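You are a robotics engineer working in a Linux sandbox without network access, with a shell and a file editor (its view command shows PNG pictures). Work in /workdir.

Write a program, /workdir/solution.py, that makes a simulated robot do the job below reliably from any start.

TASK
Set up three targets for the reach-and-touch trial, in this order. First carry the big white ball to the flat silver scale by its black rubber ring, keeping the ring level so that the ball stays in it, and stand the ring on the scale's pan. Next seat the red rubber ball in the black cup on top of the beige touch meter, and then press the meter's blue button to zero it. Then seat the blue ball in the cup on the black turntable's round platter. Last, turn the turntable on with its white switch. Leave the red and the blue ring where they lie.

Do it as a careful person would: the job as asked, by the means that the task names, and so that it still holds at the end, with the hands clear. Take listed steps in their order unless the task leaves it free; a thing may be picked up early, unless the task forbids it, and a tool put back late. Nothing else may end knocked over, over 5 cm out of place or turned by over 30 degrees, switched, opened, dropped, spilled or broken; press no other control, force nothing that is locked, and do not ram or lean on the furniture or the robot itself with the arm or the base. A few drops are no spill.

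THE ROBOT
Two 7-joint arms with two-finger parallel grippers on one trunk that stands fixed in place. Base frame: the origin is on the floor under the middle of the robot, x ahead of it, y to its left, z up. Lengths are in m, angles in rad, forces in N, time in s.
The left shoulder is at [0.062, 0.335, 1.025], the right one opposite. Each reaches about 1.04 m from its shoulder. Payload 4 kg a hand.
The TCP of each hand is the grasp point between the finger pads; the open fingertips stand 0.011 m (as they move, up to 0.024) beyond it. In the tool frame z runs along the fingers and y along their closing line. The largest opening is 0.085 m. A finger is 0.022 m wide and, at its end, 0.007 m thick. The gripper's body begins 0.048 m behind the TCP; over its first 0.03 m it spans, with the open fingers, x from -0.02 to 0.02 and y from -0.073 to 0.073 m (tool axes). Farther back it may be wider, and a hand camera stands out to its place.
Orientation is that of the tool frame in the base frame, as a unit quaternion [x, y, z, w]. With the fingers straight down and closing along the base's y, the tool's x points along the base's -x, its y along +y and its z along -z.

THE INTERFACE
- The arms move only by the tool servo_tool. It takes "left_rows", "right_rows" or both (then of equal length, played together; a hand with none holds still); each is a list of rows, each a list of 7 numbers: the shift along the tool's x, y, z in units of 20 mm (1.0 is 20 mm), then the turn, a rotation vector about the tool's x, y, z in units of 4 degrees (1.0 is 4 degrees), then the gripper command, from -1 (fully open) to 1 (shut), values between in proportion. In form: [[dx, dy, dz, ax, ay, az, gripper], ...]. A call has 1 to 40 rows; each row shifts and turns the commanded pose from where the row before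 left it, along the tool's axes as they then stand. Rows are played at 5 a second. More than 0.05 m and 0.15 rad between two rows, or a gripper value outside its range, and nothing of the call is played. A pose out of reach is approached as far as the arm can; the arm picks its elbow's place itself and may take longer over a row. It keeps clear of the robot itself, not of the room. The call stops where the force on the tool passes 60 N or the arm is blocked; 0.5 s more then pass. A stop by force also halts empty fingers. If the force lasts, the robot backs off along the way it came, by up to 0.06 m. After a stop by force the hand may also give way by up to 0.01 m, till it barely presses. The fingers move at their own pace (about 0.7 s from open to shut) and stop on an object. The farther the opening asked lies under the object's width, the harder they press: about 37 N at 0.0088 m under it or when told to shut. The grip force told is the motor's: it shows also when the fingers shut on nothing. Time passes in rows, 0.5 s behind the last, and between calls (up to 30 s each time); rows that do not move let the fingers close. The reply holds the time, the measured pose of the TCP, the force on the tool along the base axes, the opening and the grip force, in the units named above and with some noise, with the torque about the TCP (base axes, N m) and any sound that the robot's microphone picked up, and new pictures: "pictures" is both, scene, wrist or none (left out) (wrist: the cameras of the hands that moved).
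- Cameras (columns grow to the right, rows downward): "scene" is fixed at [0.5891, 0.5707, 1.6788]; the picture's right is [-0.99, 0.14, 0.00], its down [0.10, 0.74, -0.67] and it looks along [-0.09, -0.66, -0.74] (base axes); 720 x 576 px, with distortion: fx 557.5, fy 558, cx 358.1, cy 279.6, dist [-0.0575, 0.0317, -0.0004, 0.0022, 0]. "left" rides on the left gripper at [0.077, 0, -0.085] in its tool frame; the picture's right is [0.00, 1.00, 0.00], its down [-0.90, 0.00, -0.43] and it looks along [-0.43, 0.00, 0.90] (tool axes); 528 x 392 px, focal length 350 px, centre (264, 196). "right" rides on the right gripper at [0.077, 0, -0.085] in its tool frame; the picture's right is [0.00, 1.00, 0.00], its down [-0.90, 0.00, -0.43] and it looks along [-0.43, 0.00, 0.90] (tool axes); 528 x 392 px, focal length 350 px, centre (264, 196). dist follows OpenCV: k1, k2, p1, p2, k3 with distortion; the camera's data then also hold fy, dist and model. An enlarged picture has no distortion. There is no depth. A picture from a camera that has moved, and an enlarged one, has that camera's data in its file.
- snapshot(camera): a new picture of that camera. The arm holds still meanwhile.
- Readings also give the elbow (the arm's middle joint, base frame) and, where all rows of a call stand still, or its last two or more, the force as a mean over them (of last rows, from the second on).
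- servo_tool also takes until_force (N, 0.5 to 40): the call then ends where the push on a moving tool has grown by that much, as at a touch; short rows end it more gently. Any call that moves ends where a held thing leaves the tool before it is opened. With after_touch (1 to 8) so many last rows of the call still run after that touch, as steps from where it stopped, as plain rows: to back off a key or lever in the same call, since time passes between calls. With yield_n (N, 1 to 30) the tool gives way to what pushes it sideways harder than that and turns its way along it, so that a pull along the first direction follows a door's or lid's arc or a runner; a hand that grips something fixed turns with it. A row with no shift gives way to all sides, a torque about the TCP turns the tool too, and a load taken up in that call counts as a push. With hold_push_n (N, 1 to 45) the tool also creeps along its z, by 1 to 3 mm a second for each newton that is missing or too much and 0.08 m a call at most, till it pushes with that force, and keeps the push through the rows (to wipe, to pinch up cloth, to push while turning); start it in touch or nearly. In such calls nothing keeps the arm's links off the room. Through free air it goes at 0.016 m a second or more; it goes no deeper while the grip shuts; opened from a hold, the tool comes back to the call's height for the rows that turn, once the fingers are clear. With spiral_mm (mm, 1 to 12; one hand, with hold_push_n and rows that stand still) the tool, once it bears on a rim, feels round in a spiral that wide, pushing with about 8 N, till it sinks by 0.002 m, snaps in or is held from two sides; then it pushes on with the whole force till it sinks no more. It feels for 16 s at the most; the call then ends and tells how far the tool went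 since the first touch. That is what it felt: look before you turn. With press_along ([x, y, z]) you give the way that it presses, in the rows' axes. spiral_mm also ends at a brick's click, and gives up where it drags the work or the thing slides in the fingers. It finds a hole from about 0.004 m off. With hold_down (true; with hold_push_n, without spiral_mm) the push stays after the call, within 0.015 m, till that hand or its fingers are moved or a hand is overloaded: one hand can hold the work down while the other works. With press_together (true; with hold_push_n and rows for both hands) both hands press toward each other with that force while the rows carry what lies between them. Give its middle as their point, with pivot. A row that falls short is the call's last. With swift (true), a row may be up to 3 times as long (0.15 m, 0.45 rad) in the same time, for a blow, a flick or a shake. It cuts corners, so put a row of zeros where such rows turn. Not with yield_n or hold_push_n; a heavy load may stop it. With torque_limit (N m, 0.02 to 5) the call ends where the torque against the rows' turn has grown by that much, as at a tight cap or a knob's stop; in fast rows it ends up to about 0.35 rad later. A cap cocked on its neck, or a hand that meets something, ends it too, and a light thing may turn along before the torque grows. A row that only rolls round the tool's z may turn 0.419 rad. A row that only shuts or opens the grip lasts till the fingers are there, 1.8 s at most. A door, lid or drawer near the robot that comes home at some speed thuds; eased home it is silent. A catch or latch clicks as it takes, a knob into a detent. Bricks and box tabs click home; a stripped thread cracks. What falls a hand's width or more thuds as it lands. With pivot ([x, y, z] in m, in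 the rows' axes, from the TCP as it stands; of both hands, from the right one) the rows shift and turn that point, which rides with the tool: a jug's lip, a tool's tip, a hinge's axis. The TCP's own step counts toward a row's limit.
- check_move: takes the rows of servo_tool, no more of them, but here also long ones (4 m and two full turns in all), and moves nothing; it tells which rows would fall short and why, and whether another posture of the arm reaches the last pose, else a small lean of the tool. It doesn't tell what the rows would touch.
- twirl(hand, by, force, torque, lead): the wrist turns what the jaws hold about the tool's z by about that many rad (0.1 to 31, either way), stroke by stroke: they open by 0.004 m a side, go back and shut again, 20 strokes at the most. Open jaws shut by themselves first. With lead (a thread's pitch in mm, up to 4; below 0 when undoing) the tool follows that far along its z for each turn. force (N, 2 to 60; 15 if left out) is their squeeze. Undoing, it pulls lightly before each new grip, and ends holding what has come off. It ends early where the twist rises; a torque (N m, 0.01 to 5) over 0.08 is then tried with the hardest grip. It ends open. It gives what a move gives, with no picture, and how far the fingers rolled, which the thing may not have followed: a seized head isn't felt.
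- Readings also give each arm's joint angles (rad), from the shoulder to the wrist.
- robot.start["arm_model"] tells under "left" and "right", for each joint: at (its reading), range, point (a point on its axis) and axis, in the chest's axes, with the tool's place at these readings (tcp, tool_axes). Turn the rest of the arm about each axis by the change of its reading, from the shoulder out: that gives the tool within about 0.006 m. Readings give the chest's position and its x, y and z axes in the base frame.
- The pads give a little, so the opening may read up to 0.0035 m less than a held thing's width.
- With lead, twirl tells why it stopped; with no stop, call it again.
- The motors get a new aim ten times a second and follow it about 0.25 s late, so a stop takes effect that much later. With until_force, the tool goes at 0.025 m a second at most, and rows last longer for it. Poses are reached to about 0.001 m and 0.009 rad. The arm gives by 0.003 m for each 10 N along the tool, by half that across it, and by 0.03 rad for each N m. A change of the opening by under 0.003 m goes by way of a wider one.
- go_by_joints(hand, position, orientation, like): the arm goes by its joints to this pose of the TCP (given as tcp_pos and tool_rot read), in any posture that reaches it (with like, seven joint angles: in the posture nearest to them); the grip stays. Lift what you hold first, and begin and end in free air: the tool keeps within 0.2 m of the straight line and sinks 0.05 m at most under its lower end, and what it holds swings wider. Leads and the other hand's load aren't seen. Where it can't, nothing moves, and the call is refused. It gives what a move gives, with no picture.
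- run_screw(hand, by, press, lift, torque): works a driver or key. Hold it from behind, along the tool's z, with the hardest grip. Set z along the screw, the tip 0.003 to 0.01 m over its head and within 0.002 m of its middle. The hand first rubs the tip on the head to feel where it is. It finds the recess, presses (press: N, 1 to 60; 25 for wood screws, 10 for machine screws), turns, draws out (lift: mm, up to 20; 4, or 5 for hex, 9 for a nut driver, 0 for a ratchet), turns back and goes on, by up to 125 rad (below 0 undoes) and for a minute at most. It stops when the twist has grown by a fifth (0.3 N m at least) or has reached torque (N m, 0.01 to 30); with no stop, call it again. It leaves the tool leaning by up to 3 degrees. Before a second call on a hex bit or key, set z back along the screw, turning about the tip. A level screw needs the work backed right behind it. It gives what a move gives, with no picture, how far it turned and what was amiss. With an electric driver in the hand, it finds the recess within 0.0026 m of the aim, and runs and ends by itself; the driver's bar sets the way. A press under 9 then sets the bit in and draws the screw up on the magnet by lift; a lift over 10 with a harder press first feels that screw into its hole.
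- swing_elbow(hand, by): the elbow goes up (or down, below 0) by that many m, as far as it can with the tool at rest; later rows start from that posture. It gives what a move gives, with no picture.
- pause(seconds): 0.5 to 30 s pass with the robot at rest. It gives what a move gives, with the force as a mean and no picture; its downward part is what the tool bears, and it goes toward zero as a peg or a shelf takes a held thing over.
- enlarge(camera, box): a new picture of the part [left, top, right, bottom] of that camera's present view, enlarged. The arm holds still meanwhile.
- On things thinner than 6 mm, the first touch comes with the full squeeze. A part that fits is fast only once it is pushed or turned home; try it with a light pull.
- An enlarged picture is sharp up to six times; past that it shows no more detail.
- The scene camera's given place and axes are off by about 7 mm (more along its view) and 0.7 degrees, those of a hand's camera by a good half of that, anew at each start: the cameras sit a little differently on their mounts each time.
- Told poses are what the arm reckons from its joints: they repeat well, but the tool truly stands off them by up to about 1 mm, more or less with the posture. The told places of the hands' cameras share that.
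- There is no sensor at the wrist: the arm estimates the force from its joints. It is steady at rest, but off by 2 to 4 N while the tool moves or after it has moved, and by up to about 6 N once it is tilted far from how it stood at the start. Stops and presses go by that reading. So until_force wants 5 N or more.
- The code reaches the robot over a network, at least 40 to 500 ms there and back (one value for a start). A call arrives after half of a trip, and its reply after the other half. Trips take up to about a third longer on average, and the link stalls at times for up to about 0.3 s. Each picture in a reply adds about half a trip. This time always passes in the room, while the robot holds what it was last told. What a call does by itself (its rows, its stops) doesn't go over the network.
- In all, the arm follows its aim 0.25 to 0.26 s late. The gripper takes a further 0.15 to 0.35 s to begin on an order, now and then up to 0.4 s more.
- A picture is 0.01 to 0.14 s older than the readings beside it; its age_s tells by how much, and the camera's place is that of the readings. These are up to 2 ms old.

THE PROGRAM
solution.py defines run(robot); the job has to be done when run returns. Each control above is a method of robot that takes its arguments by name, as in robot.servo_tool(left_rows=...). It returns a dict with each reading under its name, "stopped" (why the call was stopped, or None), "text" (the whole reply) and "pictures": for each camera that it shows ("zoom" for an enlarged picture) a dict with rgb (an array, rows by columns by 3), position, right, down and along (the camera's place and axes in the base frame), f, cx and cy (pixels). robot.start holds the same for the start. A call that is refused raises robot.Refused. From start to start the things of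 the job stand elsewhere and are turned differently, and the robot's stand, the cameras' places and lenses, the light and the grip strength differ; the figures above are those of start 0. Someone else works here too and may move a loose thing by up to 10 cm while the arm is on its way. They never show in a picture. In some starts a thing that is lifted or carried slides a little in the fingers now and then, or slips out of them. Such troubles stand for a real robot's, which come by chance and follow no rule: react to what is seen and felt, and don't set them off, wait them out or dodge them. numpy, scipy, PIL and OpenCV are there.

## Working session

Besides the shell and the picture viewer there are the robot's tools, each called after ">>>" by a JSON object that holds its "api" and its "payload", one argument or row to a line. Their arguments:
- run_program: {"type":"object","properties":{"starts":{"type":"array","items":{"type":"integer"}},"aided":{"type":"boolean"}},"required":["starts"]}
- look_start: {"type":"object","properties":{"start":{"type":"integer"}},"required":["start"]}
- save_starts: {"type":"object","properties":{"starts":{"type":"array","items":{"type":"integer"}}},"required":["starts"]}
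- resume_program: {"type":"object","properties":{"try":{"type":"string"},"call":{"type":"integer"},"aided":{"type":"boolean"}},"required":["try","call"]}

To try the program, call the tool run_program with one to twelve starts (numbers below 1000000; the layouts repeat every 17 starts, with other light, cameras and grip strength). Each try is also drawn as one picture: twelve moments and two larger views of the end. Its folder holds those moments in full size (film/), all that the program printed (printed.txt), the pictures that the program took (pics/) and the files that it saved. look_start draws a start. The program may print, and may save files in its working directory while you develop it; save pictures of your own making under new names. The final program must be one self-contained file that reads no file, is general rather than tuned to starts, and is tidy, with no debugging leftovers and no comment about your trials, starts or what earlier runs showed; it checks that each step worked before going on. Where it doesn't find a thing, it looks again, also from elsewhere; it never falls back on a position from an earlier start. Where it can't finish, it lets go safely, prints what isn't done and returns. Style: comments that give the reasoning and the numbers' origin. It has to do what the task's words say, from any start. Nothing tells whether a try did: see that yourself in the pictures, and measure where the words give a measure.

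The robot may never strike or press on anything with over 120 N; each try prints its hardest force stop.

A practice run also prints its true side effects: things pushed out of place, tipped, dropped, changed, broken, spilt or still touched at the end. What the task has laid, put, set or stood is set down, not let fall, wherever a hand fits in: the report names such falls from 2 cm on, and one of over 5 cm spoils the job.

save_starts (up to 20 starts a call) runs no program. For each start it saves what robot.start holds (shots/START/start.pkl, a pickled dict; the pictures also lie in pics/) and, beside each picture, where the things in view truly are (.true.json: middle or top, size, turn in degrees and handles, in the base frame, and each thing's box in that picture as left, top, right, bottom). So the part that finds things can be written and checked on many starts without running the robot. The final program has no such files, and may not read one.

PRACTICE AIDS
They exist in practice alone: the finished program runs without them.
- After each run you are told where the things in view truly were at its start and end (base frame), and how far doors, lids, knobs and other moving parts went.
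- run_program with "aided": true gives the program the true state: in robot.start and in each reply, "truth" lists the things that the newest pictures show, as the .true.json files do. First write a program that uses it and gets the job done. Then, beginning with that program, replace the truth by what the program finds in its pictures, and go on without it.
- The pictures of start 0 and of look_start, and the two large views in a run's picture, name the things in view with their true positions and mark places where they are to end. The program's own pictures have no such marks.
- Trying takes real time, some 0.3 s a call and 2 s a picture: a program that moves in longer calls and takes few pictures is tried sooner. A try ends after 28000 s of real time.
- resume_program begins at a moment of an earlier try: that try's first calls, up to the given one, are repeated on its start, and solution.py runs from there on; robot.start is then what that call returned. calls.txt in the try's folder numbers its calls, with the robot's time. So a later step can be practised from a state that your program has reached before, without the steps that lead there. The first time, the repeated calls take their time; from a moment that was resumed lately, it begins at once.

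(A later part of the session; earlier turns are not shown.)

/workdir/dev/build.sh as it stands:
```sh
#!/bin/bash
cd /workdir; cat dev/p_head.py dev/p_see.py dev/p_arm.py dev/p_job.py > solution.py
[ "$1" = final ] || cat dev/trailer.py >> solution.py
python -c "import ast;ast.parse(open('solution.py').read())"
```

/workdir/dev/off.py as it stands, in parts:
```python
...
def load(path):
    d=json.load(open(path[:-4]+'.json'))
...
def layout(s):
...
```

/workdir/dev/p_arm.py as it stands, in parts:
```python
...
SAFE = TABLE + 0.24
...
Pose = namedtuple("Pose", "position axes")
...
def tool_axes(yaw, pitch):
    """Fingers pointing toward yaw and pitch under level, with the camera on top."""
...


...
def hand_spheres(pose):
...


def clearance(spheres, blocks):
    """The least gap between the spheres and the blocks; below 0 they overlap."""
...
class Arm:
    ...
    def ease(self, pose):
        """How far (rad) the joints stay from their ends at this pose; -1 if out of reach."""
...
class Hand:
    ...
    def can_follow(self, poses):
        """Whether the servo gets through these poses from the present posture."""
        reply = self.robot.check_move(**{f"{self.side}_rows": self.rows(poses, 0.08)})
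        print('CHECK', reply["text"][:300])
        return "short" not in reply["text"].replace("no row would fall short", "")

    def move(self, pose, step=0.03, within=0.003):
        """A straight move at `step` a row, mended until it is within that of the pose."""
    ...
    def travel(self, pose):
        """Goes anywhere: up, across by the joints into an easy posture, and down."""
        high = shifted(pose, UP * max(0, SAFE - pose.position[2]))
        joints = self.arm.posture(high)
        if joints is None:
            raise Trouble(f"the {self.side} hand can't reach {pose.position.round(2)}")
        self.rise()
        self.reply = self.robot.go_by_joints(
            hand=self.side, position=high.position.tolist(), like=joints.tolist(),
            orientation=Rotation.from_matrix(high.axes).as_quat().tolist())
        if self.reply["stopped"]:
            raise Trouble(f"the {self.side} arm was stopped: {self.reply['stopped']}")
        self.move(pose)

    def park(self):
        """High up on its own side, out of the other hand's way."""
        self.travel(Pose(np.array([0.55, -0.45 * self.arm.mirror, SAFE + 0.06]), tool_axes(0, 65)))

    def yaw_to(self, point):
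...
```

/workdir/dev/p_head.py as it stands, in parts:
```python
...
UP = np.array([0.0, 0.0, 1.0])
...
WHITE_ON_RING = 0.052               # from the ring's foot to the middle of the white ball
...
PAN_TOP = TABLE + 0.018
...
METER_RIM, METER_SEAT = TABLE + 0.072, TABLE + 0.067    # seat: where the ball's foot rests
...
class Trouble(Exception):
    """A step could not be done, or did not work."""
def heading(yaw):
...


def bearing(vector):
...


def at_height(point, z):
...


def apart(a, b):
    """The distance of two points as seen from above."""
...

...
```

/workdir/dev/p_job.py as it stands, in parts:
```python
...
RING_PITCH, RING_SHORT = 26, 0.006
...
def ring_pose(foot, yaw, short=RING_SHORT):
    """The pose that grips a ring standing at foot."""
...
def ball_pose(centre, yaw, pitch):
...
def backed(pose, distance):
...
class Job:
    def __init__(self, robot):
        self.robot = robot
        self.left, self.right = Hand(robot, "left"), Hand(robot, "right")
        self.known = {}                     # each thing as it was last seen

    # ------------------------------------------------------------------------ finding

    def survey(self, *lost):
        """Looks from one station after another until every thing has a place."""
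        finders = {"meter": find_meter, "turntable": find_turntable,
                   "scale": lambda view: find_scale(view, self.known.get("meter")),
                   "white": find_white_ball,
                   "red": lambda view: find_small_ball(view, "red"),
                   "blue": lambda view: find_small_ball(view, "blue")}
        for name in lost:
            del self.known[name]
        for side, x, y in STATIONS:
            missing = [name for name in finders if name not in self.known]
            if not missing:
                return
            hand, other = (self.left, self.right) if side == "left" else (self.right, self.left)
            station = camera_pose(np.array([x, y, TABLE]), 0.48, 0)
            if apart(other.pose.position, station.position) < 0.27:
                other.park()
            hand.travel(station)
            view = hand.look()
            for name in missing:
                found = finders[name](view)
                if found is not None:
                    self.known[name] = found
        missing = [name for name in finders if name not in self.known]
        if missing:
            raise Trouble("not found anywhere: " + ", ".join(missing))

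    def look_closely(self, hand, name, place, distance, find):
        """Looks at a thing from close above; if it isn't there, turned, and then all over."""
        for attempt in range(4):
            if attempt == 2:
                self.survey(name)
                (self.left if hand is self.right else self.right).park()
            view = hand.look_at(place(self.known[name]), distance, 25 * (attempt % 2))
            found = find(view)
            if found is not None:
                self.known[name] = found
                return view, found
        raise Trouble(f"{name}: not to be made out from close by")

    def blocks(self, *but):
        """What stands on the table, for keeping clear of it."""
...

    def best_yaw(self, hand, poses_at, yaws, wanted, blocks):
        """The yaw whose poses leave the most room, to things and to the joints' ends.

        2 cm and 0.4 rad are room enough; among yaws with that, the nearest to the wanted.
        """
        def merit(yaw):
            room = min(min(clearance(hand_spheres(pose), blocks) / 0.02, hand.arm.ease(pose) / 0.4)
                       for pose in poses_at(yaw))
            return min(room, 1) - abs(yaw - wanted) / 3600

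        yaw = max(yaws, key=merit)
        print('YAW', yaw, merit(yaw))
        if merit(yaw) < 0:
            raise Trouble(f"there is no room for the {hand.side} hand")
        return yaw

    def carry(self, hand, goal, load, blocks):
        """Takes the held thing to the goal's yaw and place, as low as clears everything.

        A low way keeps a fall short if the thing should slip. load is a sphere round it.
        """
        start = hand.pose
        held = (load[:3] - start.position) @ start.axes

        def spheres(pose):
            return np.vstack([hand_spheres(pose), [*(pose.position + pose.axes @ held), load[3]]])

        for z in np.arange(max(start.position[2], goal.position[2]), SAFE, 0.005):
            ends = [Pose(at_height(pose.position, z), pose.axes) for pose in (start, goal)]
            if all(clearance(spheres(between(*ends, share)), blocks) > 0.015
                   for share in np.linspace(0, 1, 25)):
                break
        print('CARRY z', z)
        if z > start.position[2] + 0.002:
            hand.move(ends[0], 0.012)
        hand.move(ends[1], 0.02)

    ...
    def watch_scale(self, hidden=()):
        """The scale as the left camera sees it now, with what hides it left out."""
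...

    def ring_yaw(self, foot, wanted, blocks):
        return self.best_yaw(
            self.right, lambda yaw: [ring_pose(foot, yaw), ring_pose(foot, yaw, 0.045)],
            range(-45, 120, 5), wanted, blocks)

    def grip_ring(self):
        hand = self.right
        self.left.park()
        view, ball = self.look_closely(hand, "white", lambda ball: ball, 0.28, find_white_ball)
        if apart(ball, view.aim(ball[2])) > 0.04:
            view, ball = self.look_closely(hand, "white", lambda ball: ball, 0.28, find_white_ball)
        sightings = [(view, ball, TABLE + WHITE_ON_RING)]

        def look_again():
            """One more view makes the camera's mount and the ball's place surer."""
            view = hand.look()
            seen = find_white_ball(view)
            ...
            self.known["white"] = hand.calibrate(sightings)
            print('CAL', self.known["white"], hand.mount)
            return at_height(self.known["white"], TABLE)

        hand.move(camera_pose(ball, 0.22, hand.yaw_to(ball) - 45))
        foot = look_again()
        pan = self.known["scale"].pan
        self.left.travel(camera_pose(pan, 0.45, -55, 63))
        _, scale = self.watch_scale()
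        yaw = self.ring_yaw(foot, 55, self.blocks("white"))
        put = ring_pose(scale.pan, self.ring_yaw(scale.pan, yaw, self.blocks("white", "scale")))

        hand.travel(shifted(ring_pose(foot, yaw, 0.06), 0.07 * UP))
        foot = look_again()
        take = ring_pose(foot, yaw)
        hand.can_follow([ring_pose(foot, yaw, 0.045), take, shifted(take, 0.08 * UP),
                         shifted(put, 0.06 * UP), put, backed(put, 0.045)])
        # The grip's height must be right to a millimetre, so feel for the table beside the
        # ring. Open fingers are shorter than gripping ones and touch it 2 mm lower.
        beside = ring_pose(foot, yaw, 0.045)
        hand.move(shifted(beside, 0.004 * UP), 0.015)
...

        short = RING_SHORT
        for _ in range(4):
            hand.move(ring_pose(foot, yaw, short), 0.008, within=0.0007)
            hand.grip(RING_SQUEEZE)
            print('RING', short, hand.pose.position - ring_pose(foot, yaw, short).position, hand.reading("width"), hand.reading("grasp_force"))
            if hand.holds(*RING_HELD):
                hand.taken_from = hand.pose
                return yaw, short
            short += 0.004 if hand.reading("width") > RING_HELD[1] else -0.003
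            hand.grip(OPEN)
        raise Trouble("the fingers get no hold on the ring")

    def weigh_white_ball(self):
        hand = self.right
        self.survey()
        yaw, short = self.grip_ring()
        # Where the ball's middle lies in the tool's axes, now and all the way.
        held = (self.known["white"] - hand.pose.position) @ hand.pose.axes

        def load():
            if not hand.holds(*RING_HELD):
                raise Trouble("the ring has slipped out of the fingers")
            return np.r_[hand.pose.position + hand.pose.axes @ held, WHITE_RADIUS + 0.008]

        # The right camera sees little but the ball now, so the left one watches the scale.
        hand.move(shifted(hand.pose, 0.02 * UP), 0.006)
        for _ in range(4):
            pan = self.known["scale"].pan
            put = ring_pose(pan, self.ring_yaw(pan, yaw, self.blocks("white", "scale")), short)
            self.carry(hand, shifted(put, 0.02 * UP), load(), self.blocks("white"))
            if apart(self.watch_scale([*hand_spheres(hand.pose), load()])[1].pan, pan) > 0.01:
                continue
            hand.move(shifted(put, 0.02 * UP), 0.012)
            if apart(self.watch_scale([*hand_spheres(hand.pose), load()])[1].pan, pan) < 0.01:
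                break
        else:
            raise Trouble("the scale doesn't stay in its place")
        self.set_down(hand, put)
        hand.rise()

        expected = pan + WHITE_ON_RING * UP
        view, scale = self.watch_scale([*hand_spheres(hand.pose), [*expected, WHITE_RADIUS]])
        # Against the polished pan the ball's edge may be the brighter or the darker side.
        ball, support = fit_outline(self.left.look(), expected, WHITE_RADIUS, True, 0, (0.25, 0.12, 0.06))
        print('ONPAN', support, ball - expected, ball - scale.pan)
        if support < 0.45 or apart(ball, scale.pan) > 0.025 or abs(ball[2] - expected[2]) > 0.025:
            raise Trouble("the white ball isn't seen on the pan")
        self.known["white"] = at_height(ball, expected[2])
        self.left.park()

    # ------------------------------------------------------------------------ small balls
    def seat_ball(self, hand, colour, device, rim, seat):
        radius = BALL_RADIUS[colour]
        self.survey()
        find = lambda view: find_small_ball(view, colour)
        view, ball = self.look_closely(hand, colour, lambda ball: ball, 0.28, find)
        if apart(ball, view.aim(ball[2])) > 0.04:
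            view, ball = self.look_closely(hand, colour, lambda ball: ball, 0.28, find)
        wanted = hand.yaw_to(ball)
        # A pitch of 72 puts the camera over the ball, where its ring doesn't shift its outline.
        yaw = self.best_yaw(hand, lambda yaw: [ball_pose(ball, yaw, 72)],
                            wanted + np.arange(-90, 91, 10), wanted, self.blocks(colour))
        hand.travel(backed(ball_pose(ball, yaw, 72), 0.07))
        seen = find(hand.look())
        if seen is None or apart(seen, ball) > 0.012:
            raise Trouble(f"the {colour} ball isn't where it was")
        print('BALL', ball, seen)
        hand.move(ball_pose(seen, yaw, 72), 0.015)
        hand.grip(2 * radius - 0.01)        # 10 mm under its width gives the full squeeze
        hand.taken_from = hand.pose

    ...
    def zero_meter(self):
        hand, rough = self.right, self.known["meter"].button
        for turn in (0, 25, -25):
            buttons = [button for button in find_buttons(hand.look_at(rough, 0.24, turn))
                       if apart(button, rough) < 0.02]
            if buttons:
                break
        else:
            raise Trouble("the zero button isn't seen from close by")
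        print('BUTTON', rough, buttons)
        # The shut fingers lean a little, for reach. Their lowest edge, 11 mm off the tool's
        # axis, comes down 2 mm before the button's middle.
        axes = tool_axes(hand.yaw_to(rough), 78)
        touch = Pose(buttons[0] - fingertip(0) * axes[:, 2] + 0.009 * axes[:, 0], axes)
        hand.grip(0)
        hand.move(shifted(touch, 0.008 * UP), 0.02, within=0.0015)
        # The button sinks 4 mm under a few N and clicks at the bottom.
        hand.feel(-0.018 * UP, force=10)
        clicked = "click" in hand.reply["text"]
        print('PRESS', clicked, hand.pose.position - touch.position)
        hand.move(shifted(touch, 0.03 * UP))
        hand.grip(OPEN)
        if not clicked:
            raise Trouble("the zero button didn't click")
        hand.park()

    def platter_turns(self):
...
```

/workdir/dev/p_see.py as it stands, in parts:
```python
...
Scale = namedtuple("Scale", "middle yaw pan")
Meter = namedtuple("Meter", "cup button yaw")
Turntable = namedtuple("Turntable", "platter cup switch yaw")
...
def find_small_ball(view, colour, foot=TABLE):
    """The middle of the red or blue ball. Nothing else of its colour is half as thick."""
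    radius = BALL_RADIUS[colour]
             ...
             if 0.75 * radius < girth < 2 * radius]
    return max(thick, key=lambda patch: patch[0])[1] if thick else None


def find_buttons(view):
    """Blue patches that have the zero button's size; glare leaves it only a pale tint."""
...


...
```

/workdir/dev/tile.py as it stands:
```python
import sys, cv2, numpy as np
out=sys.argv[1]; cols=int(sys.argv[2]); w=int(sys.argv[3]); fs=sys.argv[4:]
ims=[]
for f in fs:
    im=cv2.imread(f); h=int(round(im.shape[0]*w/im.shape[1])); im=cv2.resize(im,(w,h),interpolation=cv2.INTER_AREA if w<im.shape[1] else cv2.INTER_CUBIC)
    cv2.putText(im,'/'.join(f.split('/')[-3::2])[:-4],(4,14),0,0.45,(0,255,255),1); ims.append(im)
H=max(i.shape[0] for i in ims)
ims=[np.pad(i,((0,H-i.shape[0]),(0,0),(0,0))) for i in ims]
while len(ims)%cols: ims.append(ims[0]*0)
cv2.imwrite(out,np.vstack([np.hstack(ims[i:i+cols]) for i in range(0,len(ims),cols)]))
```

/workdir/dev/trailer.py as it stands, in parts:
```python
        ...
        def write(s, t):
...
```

>>> {"api": "run_program", "payload": {
  "starts": [4],
  "aided": true
}}

```text
start 4: the program ran to its end; ended at 224 s after 110 calls; force stops 0; side effects: none; picture: runs/008_start4/film.png
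truly, at the start (base frame, m): rubber ball ring middle [0.71, -0.32, 0.857], turned -90.0 degrees; bench scale pan top [0.488, -0.14, 0.868], turned -90.0 degrees; red ball middle [0.52, -0.28, 0.88], turned -90.0 degrees; touch meter seat top [0.76, -0.07, 0.917], turned -90.0 degrees; zero button middle [0.629, -0.115, 0.909], slid to -0.0 (shut 0.0, open 0.004); blue ball middle [0.48, 0.18, 0.878], turned -90.0 degrees; turntable cup top [0.775, 0.145, 0.914], turned -90.0 degrees; turntable switch middle [0.622, 0.27, 0.905], turned to -25.0 degrees (shut -25.0, open 25.0); rubber ball ring middle [0.48, 0.18, 0.857], turned -90.0 degrees; speed dial middle [0.628, 0.12, 0.91], turned to -50.0 degrees (shut -50.0, open 50.0); touch meter switch middle [0.633, -0.022, 0.91], turned to 25.0 degrees (shut -25.0, open 25.0); bench scale middle [0.47, -0.14, 0.859], turned -90.0 degrees; bench scale tare button middle [0.384, -0.195, 0.869], slid to -0.0 (shut 0.0, open 0.002)
truly, at the end (base frame, m): rubber ball ring middle [0.711, -0.318, 0.857], turned -90.0 degrees; bench scale pan top [0.488, -0.14, 0.868], turned -90.0 degrees; red ball middle [0.52, -0.28, 0.88], turned -90.0 degrees; touch meter seat top [0.76, -0.07, 0.917], turned -90.0 degrees; zero button middle [0.629, -0.115, 0.909], slid to -0.0 (shut 0.0, open 0.004); blue ball middle [0.48, 0.18, 0.878], turned -90.0 degrees; turntable cup top [0.775, 0.145, 0.914], turned -90.0 degrees; turntable switch middle [0.622, 0.27, 0.905], turned to -25.0 degrees (shut -25.0, open 25.0); white ball middle [0.711, -0.318, 0.902], turned -85.0 degrees; rubber ball ring middle [0.52, -0.28, 0.857], turned -90.0 degrees; bench scale middle [0.47, -0.14, 0.859], turned -90.0 degrees; touch meter switch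 middle [0.633, -0.022, 0.91], turned to 25.0 degrees (shut -25.0, open 25.0); bench scale tare button middle [0.384, -0.195, 0.869], slid to -0.0 (shut 0.0, open 0.002); touch meter cup middle [0.76, -0.07, 0.92], slid to 0.0 (shut -0.001, open 0.006); rubber ball ring middle [0.48, 0.18, 0.857], turned -90.0 degrees; speed dial middle [0.628, 0.12, 0.91], turned to -50.0 degrees (shut -50.0, open 50.0)
truly, parts that move: zero button slides from 0 (shut) to 4 (open) mm: -0 at the start, -0 to -0 on the way, -0 at the end; turntable switch turns from -25 (shut) to 25 (open) degrees: -25 at the start, -25 to -25 on the way, -25 at the end; speed dial turns from -50 (shut) to 50 (open) degrees: -50 at the start, -50 to -50 on the way, -50 at the end; touch meter switch turns from -25 (shut) to 25 (open) degrees: 25 at the start, 25 to 25 on the way, 25 at the end; bench scale tare button slides from 0 (shut) to 2 (open) mm: -0 at the start, -0 to -0 on the way, -0 at the end; turntable platter turns from 0 (shut) to 360 (open) degrees: 0 at the start, 0 to 0 on the way, 0 at the end; touch meter cup slides from -1 (shut) to 6 (open) mm: 0 at the start, 0 to 0 on the way, 0 at the end; reset button slides from 0 (shut) to 4 (open) mm: -0 at the start, -0 to -0 on the way, -0 at the end
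Trying to stand the white ball's ring on the scale: the scale isn't where it was
Trying to stand the white ball's ring on the scale: the scale isn't where it was
Trying to stand the white ball's ring on the scale: the scale isn't where it was
Not done:
```

```bash
cd /workdir; sed -n 1,62p runs/008_start4/log.txt | cut -c1-200; ls runs/008_start4/pics/*.png | xargs -n1 basename | tr '\n' ' '
```

```text
  1 go_by l t9.4 p[0.6468, 0.1499, 1.2198] w0.0851 g0.1 F[-0.4, 1.5, -1.2] q[0.13, 0.52, -0.59, 0.77, 0.52, 1.52, -0.51]
  2 servo l t10.2 p[0.647, 0.1497, 1.2203] w0.0851 g0.0 F[0.1, 1.0, -0.3] q[0.13, 0.53, -0.59, 0.75, 0.52, 1.55, -0.52]
  3 snapshot left
SCALE (0.6, None, None)
  4 go_by r t18.2 p[0.627, -0.1997, 1.2198] w0.0851 g0.1 F[-0.8, -3.0, -0.5] q[-0.05, 0.43, -0.67, 0.92, 0.48, 1.47, -0.47]
  5 servo r t19.0 p[0.6268, -0.1999, 1.2202] w0.0851 g0.1 F[-1.6, -2.2, -0.7] q[-0.05, 0.43, -0.67, 0.92, 0.48, 1.47, -0.47]
  6 snapshot right
SCALE (np.float32(0.65610844), array([ 0.4704, -0.1348,  0.868 ]), np.float64(0.0))
  7 go_by r t23.0 p[0.4263, -0.0598, 1.2205] w0.0851 g0.1 F[1.2, -2.0, 0.2] q[0.23, 0.17, -0.78, 1.26, 0.49, 1.5, -0.96]
  8 servo r t23.8 p[0.4277, -0.0601, 1.2201] w0.0851 g0.0 F[-0.3, -1.0, 0.5] q[0.24, 0.18, -0.78, 1.25, 0.5, 1.52, -0.96]
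  9 snapshot right
SCALE (np.float32(0.9298045), array([ 0.4712, -0.133 ,  0.868 ]), np.float64(0.0))
  10 go_by l t28.7 p[0.5499, 0.4502, 1.1501] w0.0851 g0.1 F[-0.4, 1.5, -0.6] q[-0.85, 0.21, -0.66, 1.43, 0.04, 1.12, 0.22]
  11 servo l t29.5 p[0.5501, 0.4497, 1.1502] w0.0851 g0.1 F[0.3, 1.9, 0.5] q[-0.84, 0.2, -0.66, 1.43, 0.04, 1.12, 0.21]
  12 go_by r t32.5 p[0.6777, -0.314, 1.0899] w0.0851 g0.1 F[-1.2, -0.8, -1.0] q[-0.35, 0.5, -0.64, 1.25, 0.4, 1.05, -0.26]
  13 servo r t33.3 p[0.6771, -0.3136, 1.0757] w0.0851 g0.1 F[-0.8, -1.7, 0.4] q[-0.35, 0.5, -0.63, 1.3, 0.41, 1.0, -0.27]
  14 snapshot right
  15 servo r t35.6 p[0.6862, -0.2932, 1.0132] w0.0851 g0.2 F[-1.1, -1.3, 0.8] q[0.1, 0.62, -0.25, 1.2, 0.58, 1.16, -1.24]
  16 snapshot right
CAL [ 0.7098 -0.3175  0.9022] [ 0.0012  0.0003  0.0013  0.      0.0013 -0.    ]
  17 go_by l t40.4 p[0.384, 0.0183, 1.1561] w0.0851 g0.1 F[-1.2, 1.6, -2.1] q[-0.98, 0.56, -2.15, 2.05, 0.96, 0.62, -0.64]
  18 servo l t41.2 p[0.3835, 0.0171, 1.1564] w0.0851 g0.1 F[-0.5, 0.7, -1.5] q[-0.98, 0.57, -2.15, 2.05, 0.96, 0.62, -0.63]
  19 snapshot left
SCALE (np.float32(0.909909), array([ 0.4752, -0.137 ,  0.868 ]), np.float64(0.0))
YAW 55 1.0
YAW -25 0.8291070421788261
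  20 servo r t46.0 p[0.6865, -0.2932, 1.0904] w0.0851 g0.1 F[0.1, 0.1, 0.2] q[0.09, 0.6, -0.29, 1.0, 0.56, 1.36, -1.14]
  21 go_by r t53.7 p[0.6672, -0.3783, 1.0902] w0.0851 g0.2 F[2.3, 0.3, -1.1] q[-1.14, 1.02, -1.35, 1.39, -0.05, 0.85, 1.27]
  22 servo r t55.5 p[0.6679, -0.3767, 0.9364] w0.0851 g0.1 F[0.2, -1.4, 0.4] q[-1.13, 1.27, -1.25, 1.53, 0.04, 0.64, 1.45]
  23 snapshot right
CAL [ 0.7102 -0.3181  0.902 ] [ 0.0012 -0.0005  0.0024 -0.0006  0.0028 -0.    ]
  24 check_move right
CHECK every row is in reach
  25 servo r t57.5 p[0.6767, -0.3666, 0.8708] w0.0851 g0.1 F[1.2, -1.0, 0.5] q[-1.1, 1.39, -1.21, 1.53, 0.09, 0.56, 1.52]
  26 servo r t60.4 p[0.6767, -0.3667, 0.865] w0.0851 g0.0 F[1.0, -1.1, 0.5] q[-1.1, 1.4, -1.2, 1.53, 0.09, 0.56, 1.52]
     > stopped in row 12 (right hand): the force on the tool changed by as much as was asked; the commanded pose now lies on the row's line, as far along as the tool g
LEVEL 0.00029298925318765705
  27 servo r t61.2 p[0.6767, -0.3656, 0.8685] w0.0851 g0.2 F[1.7, -1.7, -0.8] q[-1.1, 1.39, -1.2, 1.53, 0.09, 0.56, 1.52]
  28 snapshot right
CAL [ 0.7103 -0.3182  0.9021] [ 0.001  -0.0007  0.0027 -0.0013  0.0039 -0.0005]
  29 servo r t63.1 p[0.6994, -0.3353, 0.8676] w0.0851 g0.0 F[0.1, -1.4, -0.7] q[-1.02, 1.39, -1.2, 1.52, 0.08, 0.49, 1.49]
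  30 servo r t63.9 p[0.6982, -0.3348, 0.8666] w0.0851 g0.2 F[1.1, -1.3, -0.8] q[-1.02, 1.39, -1.2, 1.52, 0.08, 0.49, 1.49]
  31 servo r t64.7 p[0.6995, -0.334, 0.8664] w0.0851 g0.1 F[0.3, -1.2, -1.2] q[-1.01, 1.39, -1.2, 1.51, 0.08, 0.5, 1.49]
  32 servo r t65.8 p[0.6992, -0.3341, 0.8669] w0.0755 g11.6 F[1.2, -0.5, 0.6] q[-1.01, 1.39, -1.19, 1.51, 0.08, 0.51, 1.48]
      truth white ball [ 0.71  -0.32   0.902] -> [ 0.712 -0.316  0.905]
RING 0.006 [ 0.0003  0.0004 -0.0001] 0.0755 11.6
  33 servo r t67.2 p[0.6991, -0.3344, 0.8874] w0.0755 g11.5 F[1.0, -0.6, -3.4] q[-1.02, 1.35, -1.2, 1.51, 0.07, 0.52, 1.46]
      truth white ball [ 0.712 -0.316  0.905] -> [ 0.712 -0.317  0.925]
YAW -25 0.8291070421788261
CARRY z 0.9347070107468124
  34 servo r t69.8 p[0.6984, -0.334, 0.9338] w0.0755 g11.4 F[1.6, -2.0, -2.4] q[-1.02, 1.26, -1.23, 1.5, 0.04, 0.57, 1.4]
      truth white ball [ 0.712 -0.317  0.925] -> [ 0.712 -0.316  0.972]
  35 servo r t74.0 p[0.4749, -0.1288, 0.9349] w0.0755 g10.9 F[-0.9, -2.5, 0.2] q[0.49, 0.87, -0.9, 2.14, -1.53, -1.76, 0.35]
      truth white ball [ 0.712 -0.316  0.972] -> [ 0.495 -0.138  0.973]
  36 snapshot left
SCALE (0.6, None, None)
Trying to stand the white ball's ring on the scale: the scale isn't where it was
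  37 servo l t75.3 p[0.3834, 0.0172, 1.1563] w0.0851 g0.2 F[-0.8, 2.3, -2.1] q[-0.98, 0.57, -2.15, 2.05, 0.96, 0.62, -0.63]
  38 servo r t79.5 p[0.699, -0.3362, 0.9343] w0.0755 g10.6 F[0.7, -0.3, -1.0] q[-1.05, 1.42, -1.46, 1.49, 0.49, 0.63, 1.06]
      truth white ball [ 0.496 -0.138  0.973] -> [ 0.712 -0.318  0.972]
  39 servo r t81.4 p[0.6987, -0.3341, 0.8789] w0.0755 g11.0 F[1.2, -0.7, 0.0] q[-1.04, 1.5, -1.4, 1.51, 0.53, 0.57, 1.11]
      truth white ball [ 0.712 -0.318  0.972] -> [ 0.712 -0.316  0.916]
000_left.png 000_right.png 000_scene.png 004_left.png 008_right.png 012_right.png 018_right.png 021_right.png 025_left.png 030_right.png 036_right.png 046_left.png 064_right.png 066_right.png 070_left.png 076_right.png 082_right.png 089_left.png 105_right.png 107_right.png 111_left.png 116_right.png 121_right.png 128_left.png 
```

```bash
cd /workdir; P=runs/008_start4/pics; python dev/tile.py dev/v.png 3 440 $P/008_right.png $P/025_left.png $P/046_left.png
cat > dev/t8.py <<'E'
import sys,time,pickle;sys.path.insert(0,'dev')
from off import *
exec(''.join(open(f'dev/p_{n}.py').read() for n in('head','see','arm','job')))
np.set_printoptions(precision=2)
st=pickle.load(open('shots/0/start.pkl','rb'))
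class R: start=st
j=Job(R)
for s in range(17):
    L=layout(s);j.known=dict(meter=Meter(at_height(L['seat'],METER_RIM),L['button'],0),turntable=Turntable(L['platter'],L['cup'],L['switch'],0),scale=Scale(L['pan']-[.018,0,0],0,L['pan']),white=L['white'],red=L['red'],blue=L['blue'])
    B=j.blocks('white','scale');out=[]
    for yaw in range(50,111,10):
        P=[ring_pose(L['pan'],yaw),backed(ring_pose(L['pan'],yaw),.045)]
        out.append(f"{yaw}: {min(clearance(hand_spheres(p),B) for p in P)*1000:3.0f} {min(j.right.arm.ease(p) for p in P):5.2f}")
    print(s,' | '.join(out))
E
python dev/t8.py
```

```text
0 50:  49  0.08 | 60:  34  0.26 | 70:  25  0.45 | 80:  18  0.64 | 90:  -3  0.81 | 100: -12  0.85 | 110:  -3  0.74
1 50:  77  0.05 | 60:  70  0.14 | 70:  64  0.28 | 80:  53  0.45 | 90:  39  0.64 | 100:  24  0.78 | 110:   9  0.82
2 50:  77 -1.00 | 60:  70 -1.00 | 70:  64  0.11 | 80:  51  0.30 | 90:  36  0.47 | 100:  24  0.64 | 110:   9  0.82
3 50:  77 -1.00 | 60:  70 -1.00 | 70:  64  0.09 | 80:  46  0.27 | 90:  30  0.46 | 100:  24  0.65 | 110:   9  0.82
4 50:  20 -1.00 | 60:  13  0.14 | 70:   7  0.33 | 80:   1  0.50 | 90: -14  0.68 | 100: -26  0.85 | 110: -22  0.78
5 50:  77 -1.00 | 60:  70  0.02 | 70:  64  0.14 | 80:  53  0.30 | 90:  39  0.49 | 100:  24  0.69 | 110:   9  0.80
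6 50:  77  0.13 | 60:  70  0.25 | 70:  64  0.41 | 80:  50  0.60 | 90:  34  0.78 | 100:  24  0.81 | 110:   9  0.84
7 50:  27 -1.00 | 60:  20  0.13 | 70:  10  0.32 | 80:   4  0.49 | 90: -10  0.67 | 100: -20  0.85 | 110: -15  0.80
8 50:  77 -1.00 | 60:  70  0.08 | 70:  64  0.25 | 80:  53  0.43 | 90:  39  0.63 | 100:  24  0.80 | 110:   9  0.84
9 50:  77 -1.00 | 60:  70 -1.00 | 70:  64  0.11 | 80:  53  0.28 | 90:  39  0.47 | 100:  24  0.67 | 110:   9  0.81
10 50:  54  0.08 | 60:  39  0.25 | 70:  31  0.44 | 80:  20  0.64 | 90:  -0  0.81 | 100:  -9  0.85 | 110:   1  0.75
11 50:  77  0.04 | 60:  70  0.13 | 70:  64  0.27 | 80:  53  0.45 | 90:  39  0.64 | 100:  24  0.78 | 110:   9  0.82
12 50:  77  0.12 | 60:  70  0.25 | 70:  64  0.41 | 80:  47  0.60 | 90:  31  0.78 | 100:  24  0.81 | 110:   9  0.84
13 50: 101 -1.00 | 60:  92 -1.00 | 70:  80  0.03 | 80:  72  0.21 | 90:  57  0.40 | 100:  36  0.57 | 110:  23  0.75
14 50:  47 -1.00 | 60:  32 -1.00 | 70:  23  0.10 | 80:  17  0.29 | 90:  -3  0.46 | 100: -13  0.64 | 110:  -5  0.81
15 50:  39 -1.00 | 60:  27 -1.00 | 70:  17  0.15 | 80:  11  0.32 | 90:  -4  0.49 | 100: -15  0.66 | 110:  -8  0.83
16 50:  25 -1.00 | 60:  19  0.09 | 70:   9  0.27 | 80:   3  0.46 | 90: -11  0.64 | 100: -21  0.82 | 110: -17  0.86
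```

View /workdir/dev/v.png

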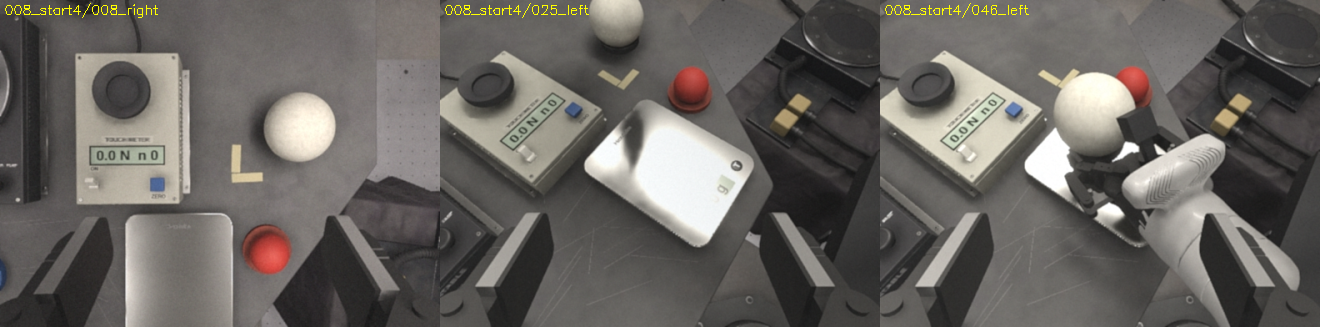

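```bash
cd /workdir; python - <<'E'
def sub(f,a,b,n=1):
    s=open(f).read();assert s.count(a)>=1,(f,a);open(f,'w').write(s.replace(a,b))
def cut(f,a,b,new):
    s=open(f).read();i=s.index(a);j=s.index(b,i);open(f,'w').write(s[:i]+new+s[j:])
J='dev/p_job.py';A='dev/p_arm.py';S='dev/p_see.py'
cut(S,"    return max(thick, key","def find_buttons",'''    if not thick:
        return None
    girth, middle = max(thick, key=lambda patch: patch[0])
    if girth > 1.15 * radius:
        # The patch is as wide as the ring round the ball, so its middle is that of the ring.
        sight = middle - view.origin
        middle = at_height(middle + sight * (foot + 0.011 - middle[2]) / sight[2], middle[2])
    return middle


''')
cut(J,"    def best_yaw","    def carry",'''    def roomiest(self, hand, options, blocks):
        """Of (drawback, pose) options, the pose with most room to things and joints' ends.

        2 cm and 0.4 rad are room enough, also 4.5 cm back where the hand comes and goes;
        with that much, the drawback decides.
        """
        def merit(option):
            drawback, pose = option
            return min(min(1, clearance(hand_spheres(there), blocks) / 0.02, hand.arm.ease(there) / 0.4)
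                       for there in (pose, backed(pose, 0.045))) - drawback

        best = max(options, key=merit)
        print('ROOM', best[0], best[1].position, bearing(best[1].axes[:, 2]), merit(best))
        if merit(best) + best[0] < 0.1:
            raise Trouble(f"there is no room for the {hand.side} hand")
        return best[1]

''')
cut(J,"    def ring_yaw","    def grip_ring",'''    def pose_on_pan(self, short):
        """The hand stays on the right of the pan, out of the left camera's sight line.

        The pan is 6 cm wider than the ring, which may stand a little aside if that gives room.
        """
        pan = self.known["scale"].pan
        return self.roomiest(self.right, [
            (abs(yaw - 55) / 3600 + 25 * abs(aside), ring_pose(pan + aside * heading(yaw + 90), yaw, short))
            for yaw in range(40, 116, 5) for aside in (-0.016, -0.008, 0, 0.008, 0.016)],
            self.blocks("white", "scale"))

''')
sub(J,"        hand = self.right\n        self.left.park()\n","        hand = self.right\n")
sub(J,'''        _, scale = self.watch_scale()
        yaw = self.ring_yaw(foot, 55, self.blocks("white"))
        put = ring_pose(scale.pan, self.ring_yaw(scale.pan, yaw, self.blocks("white", "scale")))
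''','''        self.watch_scale()
        put = self.pose_on_pan(RING_SHORT)
        yaw = bearing(self.roomiest(hand, [(abs(yaw - 55) / 3600, ring_pose(foot, yaw))
                                           for yaw in range(-45, 116, 5)], self.blocks("white")).axes[:, 2])
''')
sub(J,'''            put = ring_pose(pan, self.ring_yaw(pan, yaw, self.blocks("white", "scale")), short)
''','''            put = self.pose_on_pan(short)
''')
sub(J,"                return yaw, short","                return short")
sub(J,"        yaw, short = self.grip_ring()","        short = self.grip_ring()")
sub(J,'''        expected = pan + WHITE_ON_RING * UP
''','''        expected = at_height(put.position + put.axes @ held, PAN_TOP + WHITE_ON_RING)
''')
sub(J,'''        self.known["white"] = at_height(ball, expected[2])
        self.left.park()
''','''        self.known["white"] = at_height(ball, expected[2])
''')
sub(J,'''        yaw = self.best_yaw(hand, lambda yaw: [ball_pose(ball, yaw, 72)],
                            wanted + np.arange(-90, 91, 10), wanted, self.blocks(colour))
''','''        yaw = bearing(self.roomiest(hand, [(abs(turn) / 3600, ball_pose(ball, wanted + turn, 72))
                                           for turn in range(-90, 91, 10)], self.blocks(colour)).axes[:, 2])
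''')
sub(J,'''        self.survey()
        find = lambda''','''        self.survey()
        self.other(hand).park()
        find = lambda''')
sub(J,"(self.left if hand is self.right else self.right).park()","self.other(hand).park()")
sub(J,'''            hand, other = (self.left, self.right) if side == "left" else (self.right, self.left)
''','''            hand = getattr(self, side)
''')
sub(J,'''            if apart(other.pose.position, station.position) < 0.27:
                other.park()''','''            if apart(self.other(hand).pose.position, station.position) < 0.27:
                self.other(hand).park()''')
sub(J,'''    # ------------------------------------------------------------------------ finding
''','''    def other(self, hand):
        return self.left if hand is self.right else self.right

    # ------------------------------------------------------------------------ finding
''')
sub(J,'''            raise Trouble("the zero button didn't click")
        hand.park()
''','''            raise Trouble("the zero button didn't click")
''')
sub(A,'''        self.travel(Pose(np.array([0.55, -0.45 * self.arm.mirror, SAFE + 0.06]), tool_axes(0, 65)))
''','''        place = np.array([0.55, -0.45 * self.arm.mirror, SAFE + 0.06])
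        if apart(self.pose.position, place) > 0.05:
            self.travel(Pose(place, tool_axes(0, 65)))
''')
sub(A,'''        self.move(pose)

    def park''','''        if pose.position[2] < SAFE:
            self.move(pose)

    def park''')
sub(A,'''        return "short" not in reply["text"].replace("no row would fall short", "")''','''        return "every row is in reach" in reply["text"]''')
E
dev/build.sh; python dev/t5.py 2>&1 | grep -v SCALE | sed 's/np.float64//g; s/np.float32//g; s/ [A-Z] None//g' | grep -oE " [RB] \[[^]]*\]" | tr '\n' ' '
```

```text
 B [ 2 -2  0]  B [ 4 -1  0]  R [-1  2  0]  B [4 3 0]  R [-1  5  0]  B [0 3 0]  B [-2  4  0]  R [-4  4  0]  B [-3  2  0]  R [-2  4  0]  B [6 2 0]  B [1 3 0]  B [0 2 0]  B [3 4 0]  B [7 4 0]  B [7 3 0]  R [ 3 -2  0]  B [2 2 0]  R [ 0 -1  0]  B [3 4 0]  B [4 4 0]  R [3 6 0]  B [0 9 0]  R [1 5 0]  B [ 3 -6  0]  B [3 2 0]  R [-4 -1  0]  B [-5 -7  0]  R [-1 -3  0] 
```

>>> {"api": "run_program", "payload": {
  "starts": [4],
  "aided": true
}}

```text
start 4: the program ran to its end; ended at 246 s after 136 calls; force stops 0; side effects: none; picture: runs/009_start4/film.png
truly, at the start (base frame, m): rubber ball ring middle [0.71, -0.32, 0.857], turned -90.0 degrees; bench scale pan top [0.488, -0.14, 0.868], turned -90.0 degrees; red ball middle [0.52, -0.28, 0.88], turned -90.0 degrees; touch meter seat top [0.76, -0.07, 0.917], turned -90.0 degrees; zero button middle [0.629, -0.115, 0.909], slid to -0.0 (shut 0.0, open 0.004); blue ball middle [0.48, 0.18, 0.878], turned -90.0 degrees; turntable cup top [0.775, 0.145, 0.914], turned -90.0 degrees; turntable switch middle [0.622, 0.27, 0.905], turned to -25.0 degrees (shut -25.0, open 25.0); rubber ball ring middle [0.48, 0.18, 0.857],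 turned -90.0 degrees; speed dial middle [0.628, 0.12, 0.91], turned to -50.0 degrees (shut -50.0, open 50.0); touch meter switch middle [0.633, -0.022, 0.91], turned to 25.0 degrees (shut -25.0, open 25.0); bench scale middle [0.47, -0.14, 0.859], turned -90.0 degrees; bench scale tare button middle [0.384, -0.195, 0.869], slid to -0.0 (shut 0.0, open 0.002)
truly, at the end (base frame, m): rubber ball ring middle [0.495, -0.138, 0.875], turned -79.0 degrees; red ball middle [0.76, -0.069, 0.947], turned -126.0 degrees; touch meter seat top [0.76, -0.07, 0.917], turned -90.0 degrees; zero button middle [0.629, -0.115, 0.909], slid to -0.0 (shut 0.0, open 0.004); blue ball middle [0.477, 0.183, 0.878], turned -90.0 degrees; turntable cup top [0.775, 0.145, 0.914], turned -90.0 degrees; turntable switch middle [0.622, 0.27, 0.905], turned to -25.0 degrees (shut -25.0, open 25.0); rubber ball ring middle [0.479, 0.181, 0.857], turned -90.0 degrees; speed dial middle [0.628, 0.12, 0.91], turned to -50.0 degrees (shut -50.0, open 50.0); touch probe middle [0.46, 0.369, 0.86], turned -90.0 degrees; touch meter switch middle [0.633, -0.022, 0.91], turned to 25.0 degrees (shut -25.0, open 25.0); rubber ball ring middle [0.52, -0.28, 0.857], turned -90.0 degrees; turntable platter middle [0.775, 0.182, 0.906], turned to 0.0 degrees (shut 0.0, open 360.0); white ball middle [0.495, -0.138, 0.92], turned -80.0 degrees; reset button middle [0.73, 0.385, 0.899], slid to -0.0 (shut 0.0, open 0.004); bench scale middle [0.47, -0.14, 0.859], turned -90.0 degrees
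truly, parts that move: zero button slides from 0 (shut) to 4 (open) mm: -0 at the start, -0 to 4 on the way, -0 at the end; turntable switch turns from -25 (shut) to 25 (open) degrees: -25 at the start, -25 to -25 on the way, -25 at the end; speed dial turns from -50 (shut) to 50 (open) degrees: -50 at the start, -50 to -50 on the way, -50 at the end; touch meter switch turns from -25 (shut) to 25 (open) degrees: 25 at the start, 25 to 25 on the way, 25 at the end; bench scale tare button slides from 0 (shut) to 2 (open) mm: -0 at the start, -0 to -0 on the way, -0 at the end; turntable platter turns from 0 (shut) to 360 (open) degrees: 0 at the start, 0 to 0 on the way, 0 at the end; touch meter cup slides from -1 (shut) to 6 (open) mm: 0 at the start, 0 to 1.6 on the way, 0.8 at the end; reset button slides from 0 (shut) to 4 (open) mm: -0 at the start, -0 to -0 on the way, -0 at the end
Trying to seat the blue ball on the turntable: the turntable's cup isn't seen
Trying to seat the blue ball on the turntable: the turntable's cup isn't seen
Trying to seat the blue ball on the turntable: the turntable's cup isn't seen
Not done:
```

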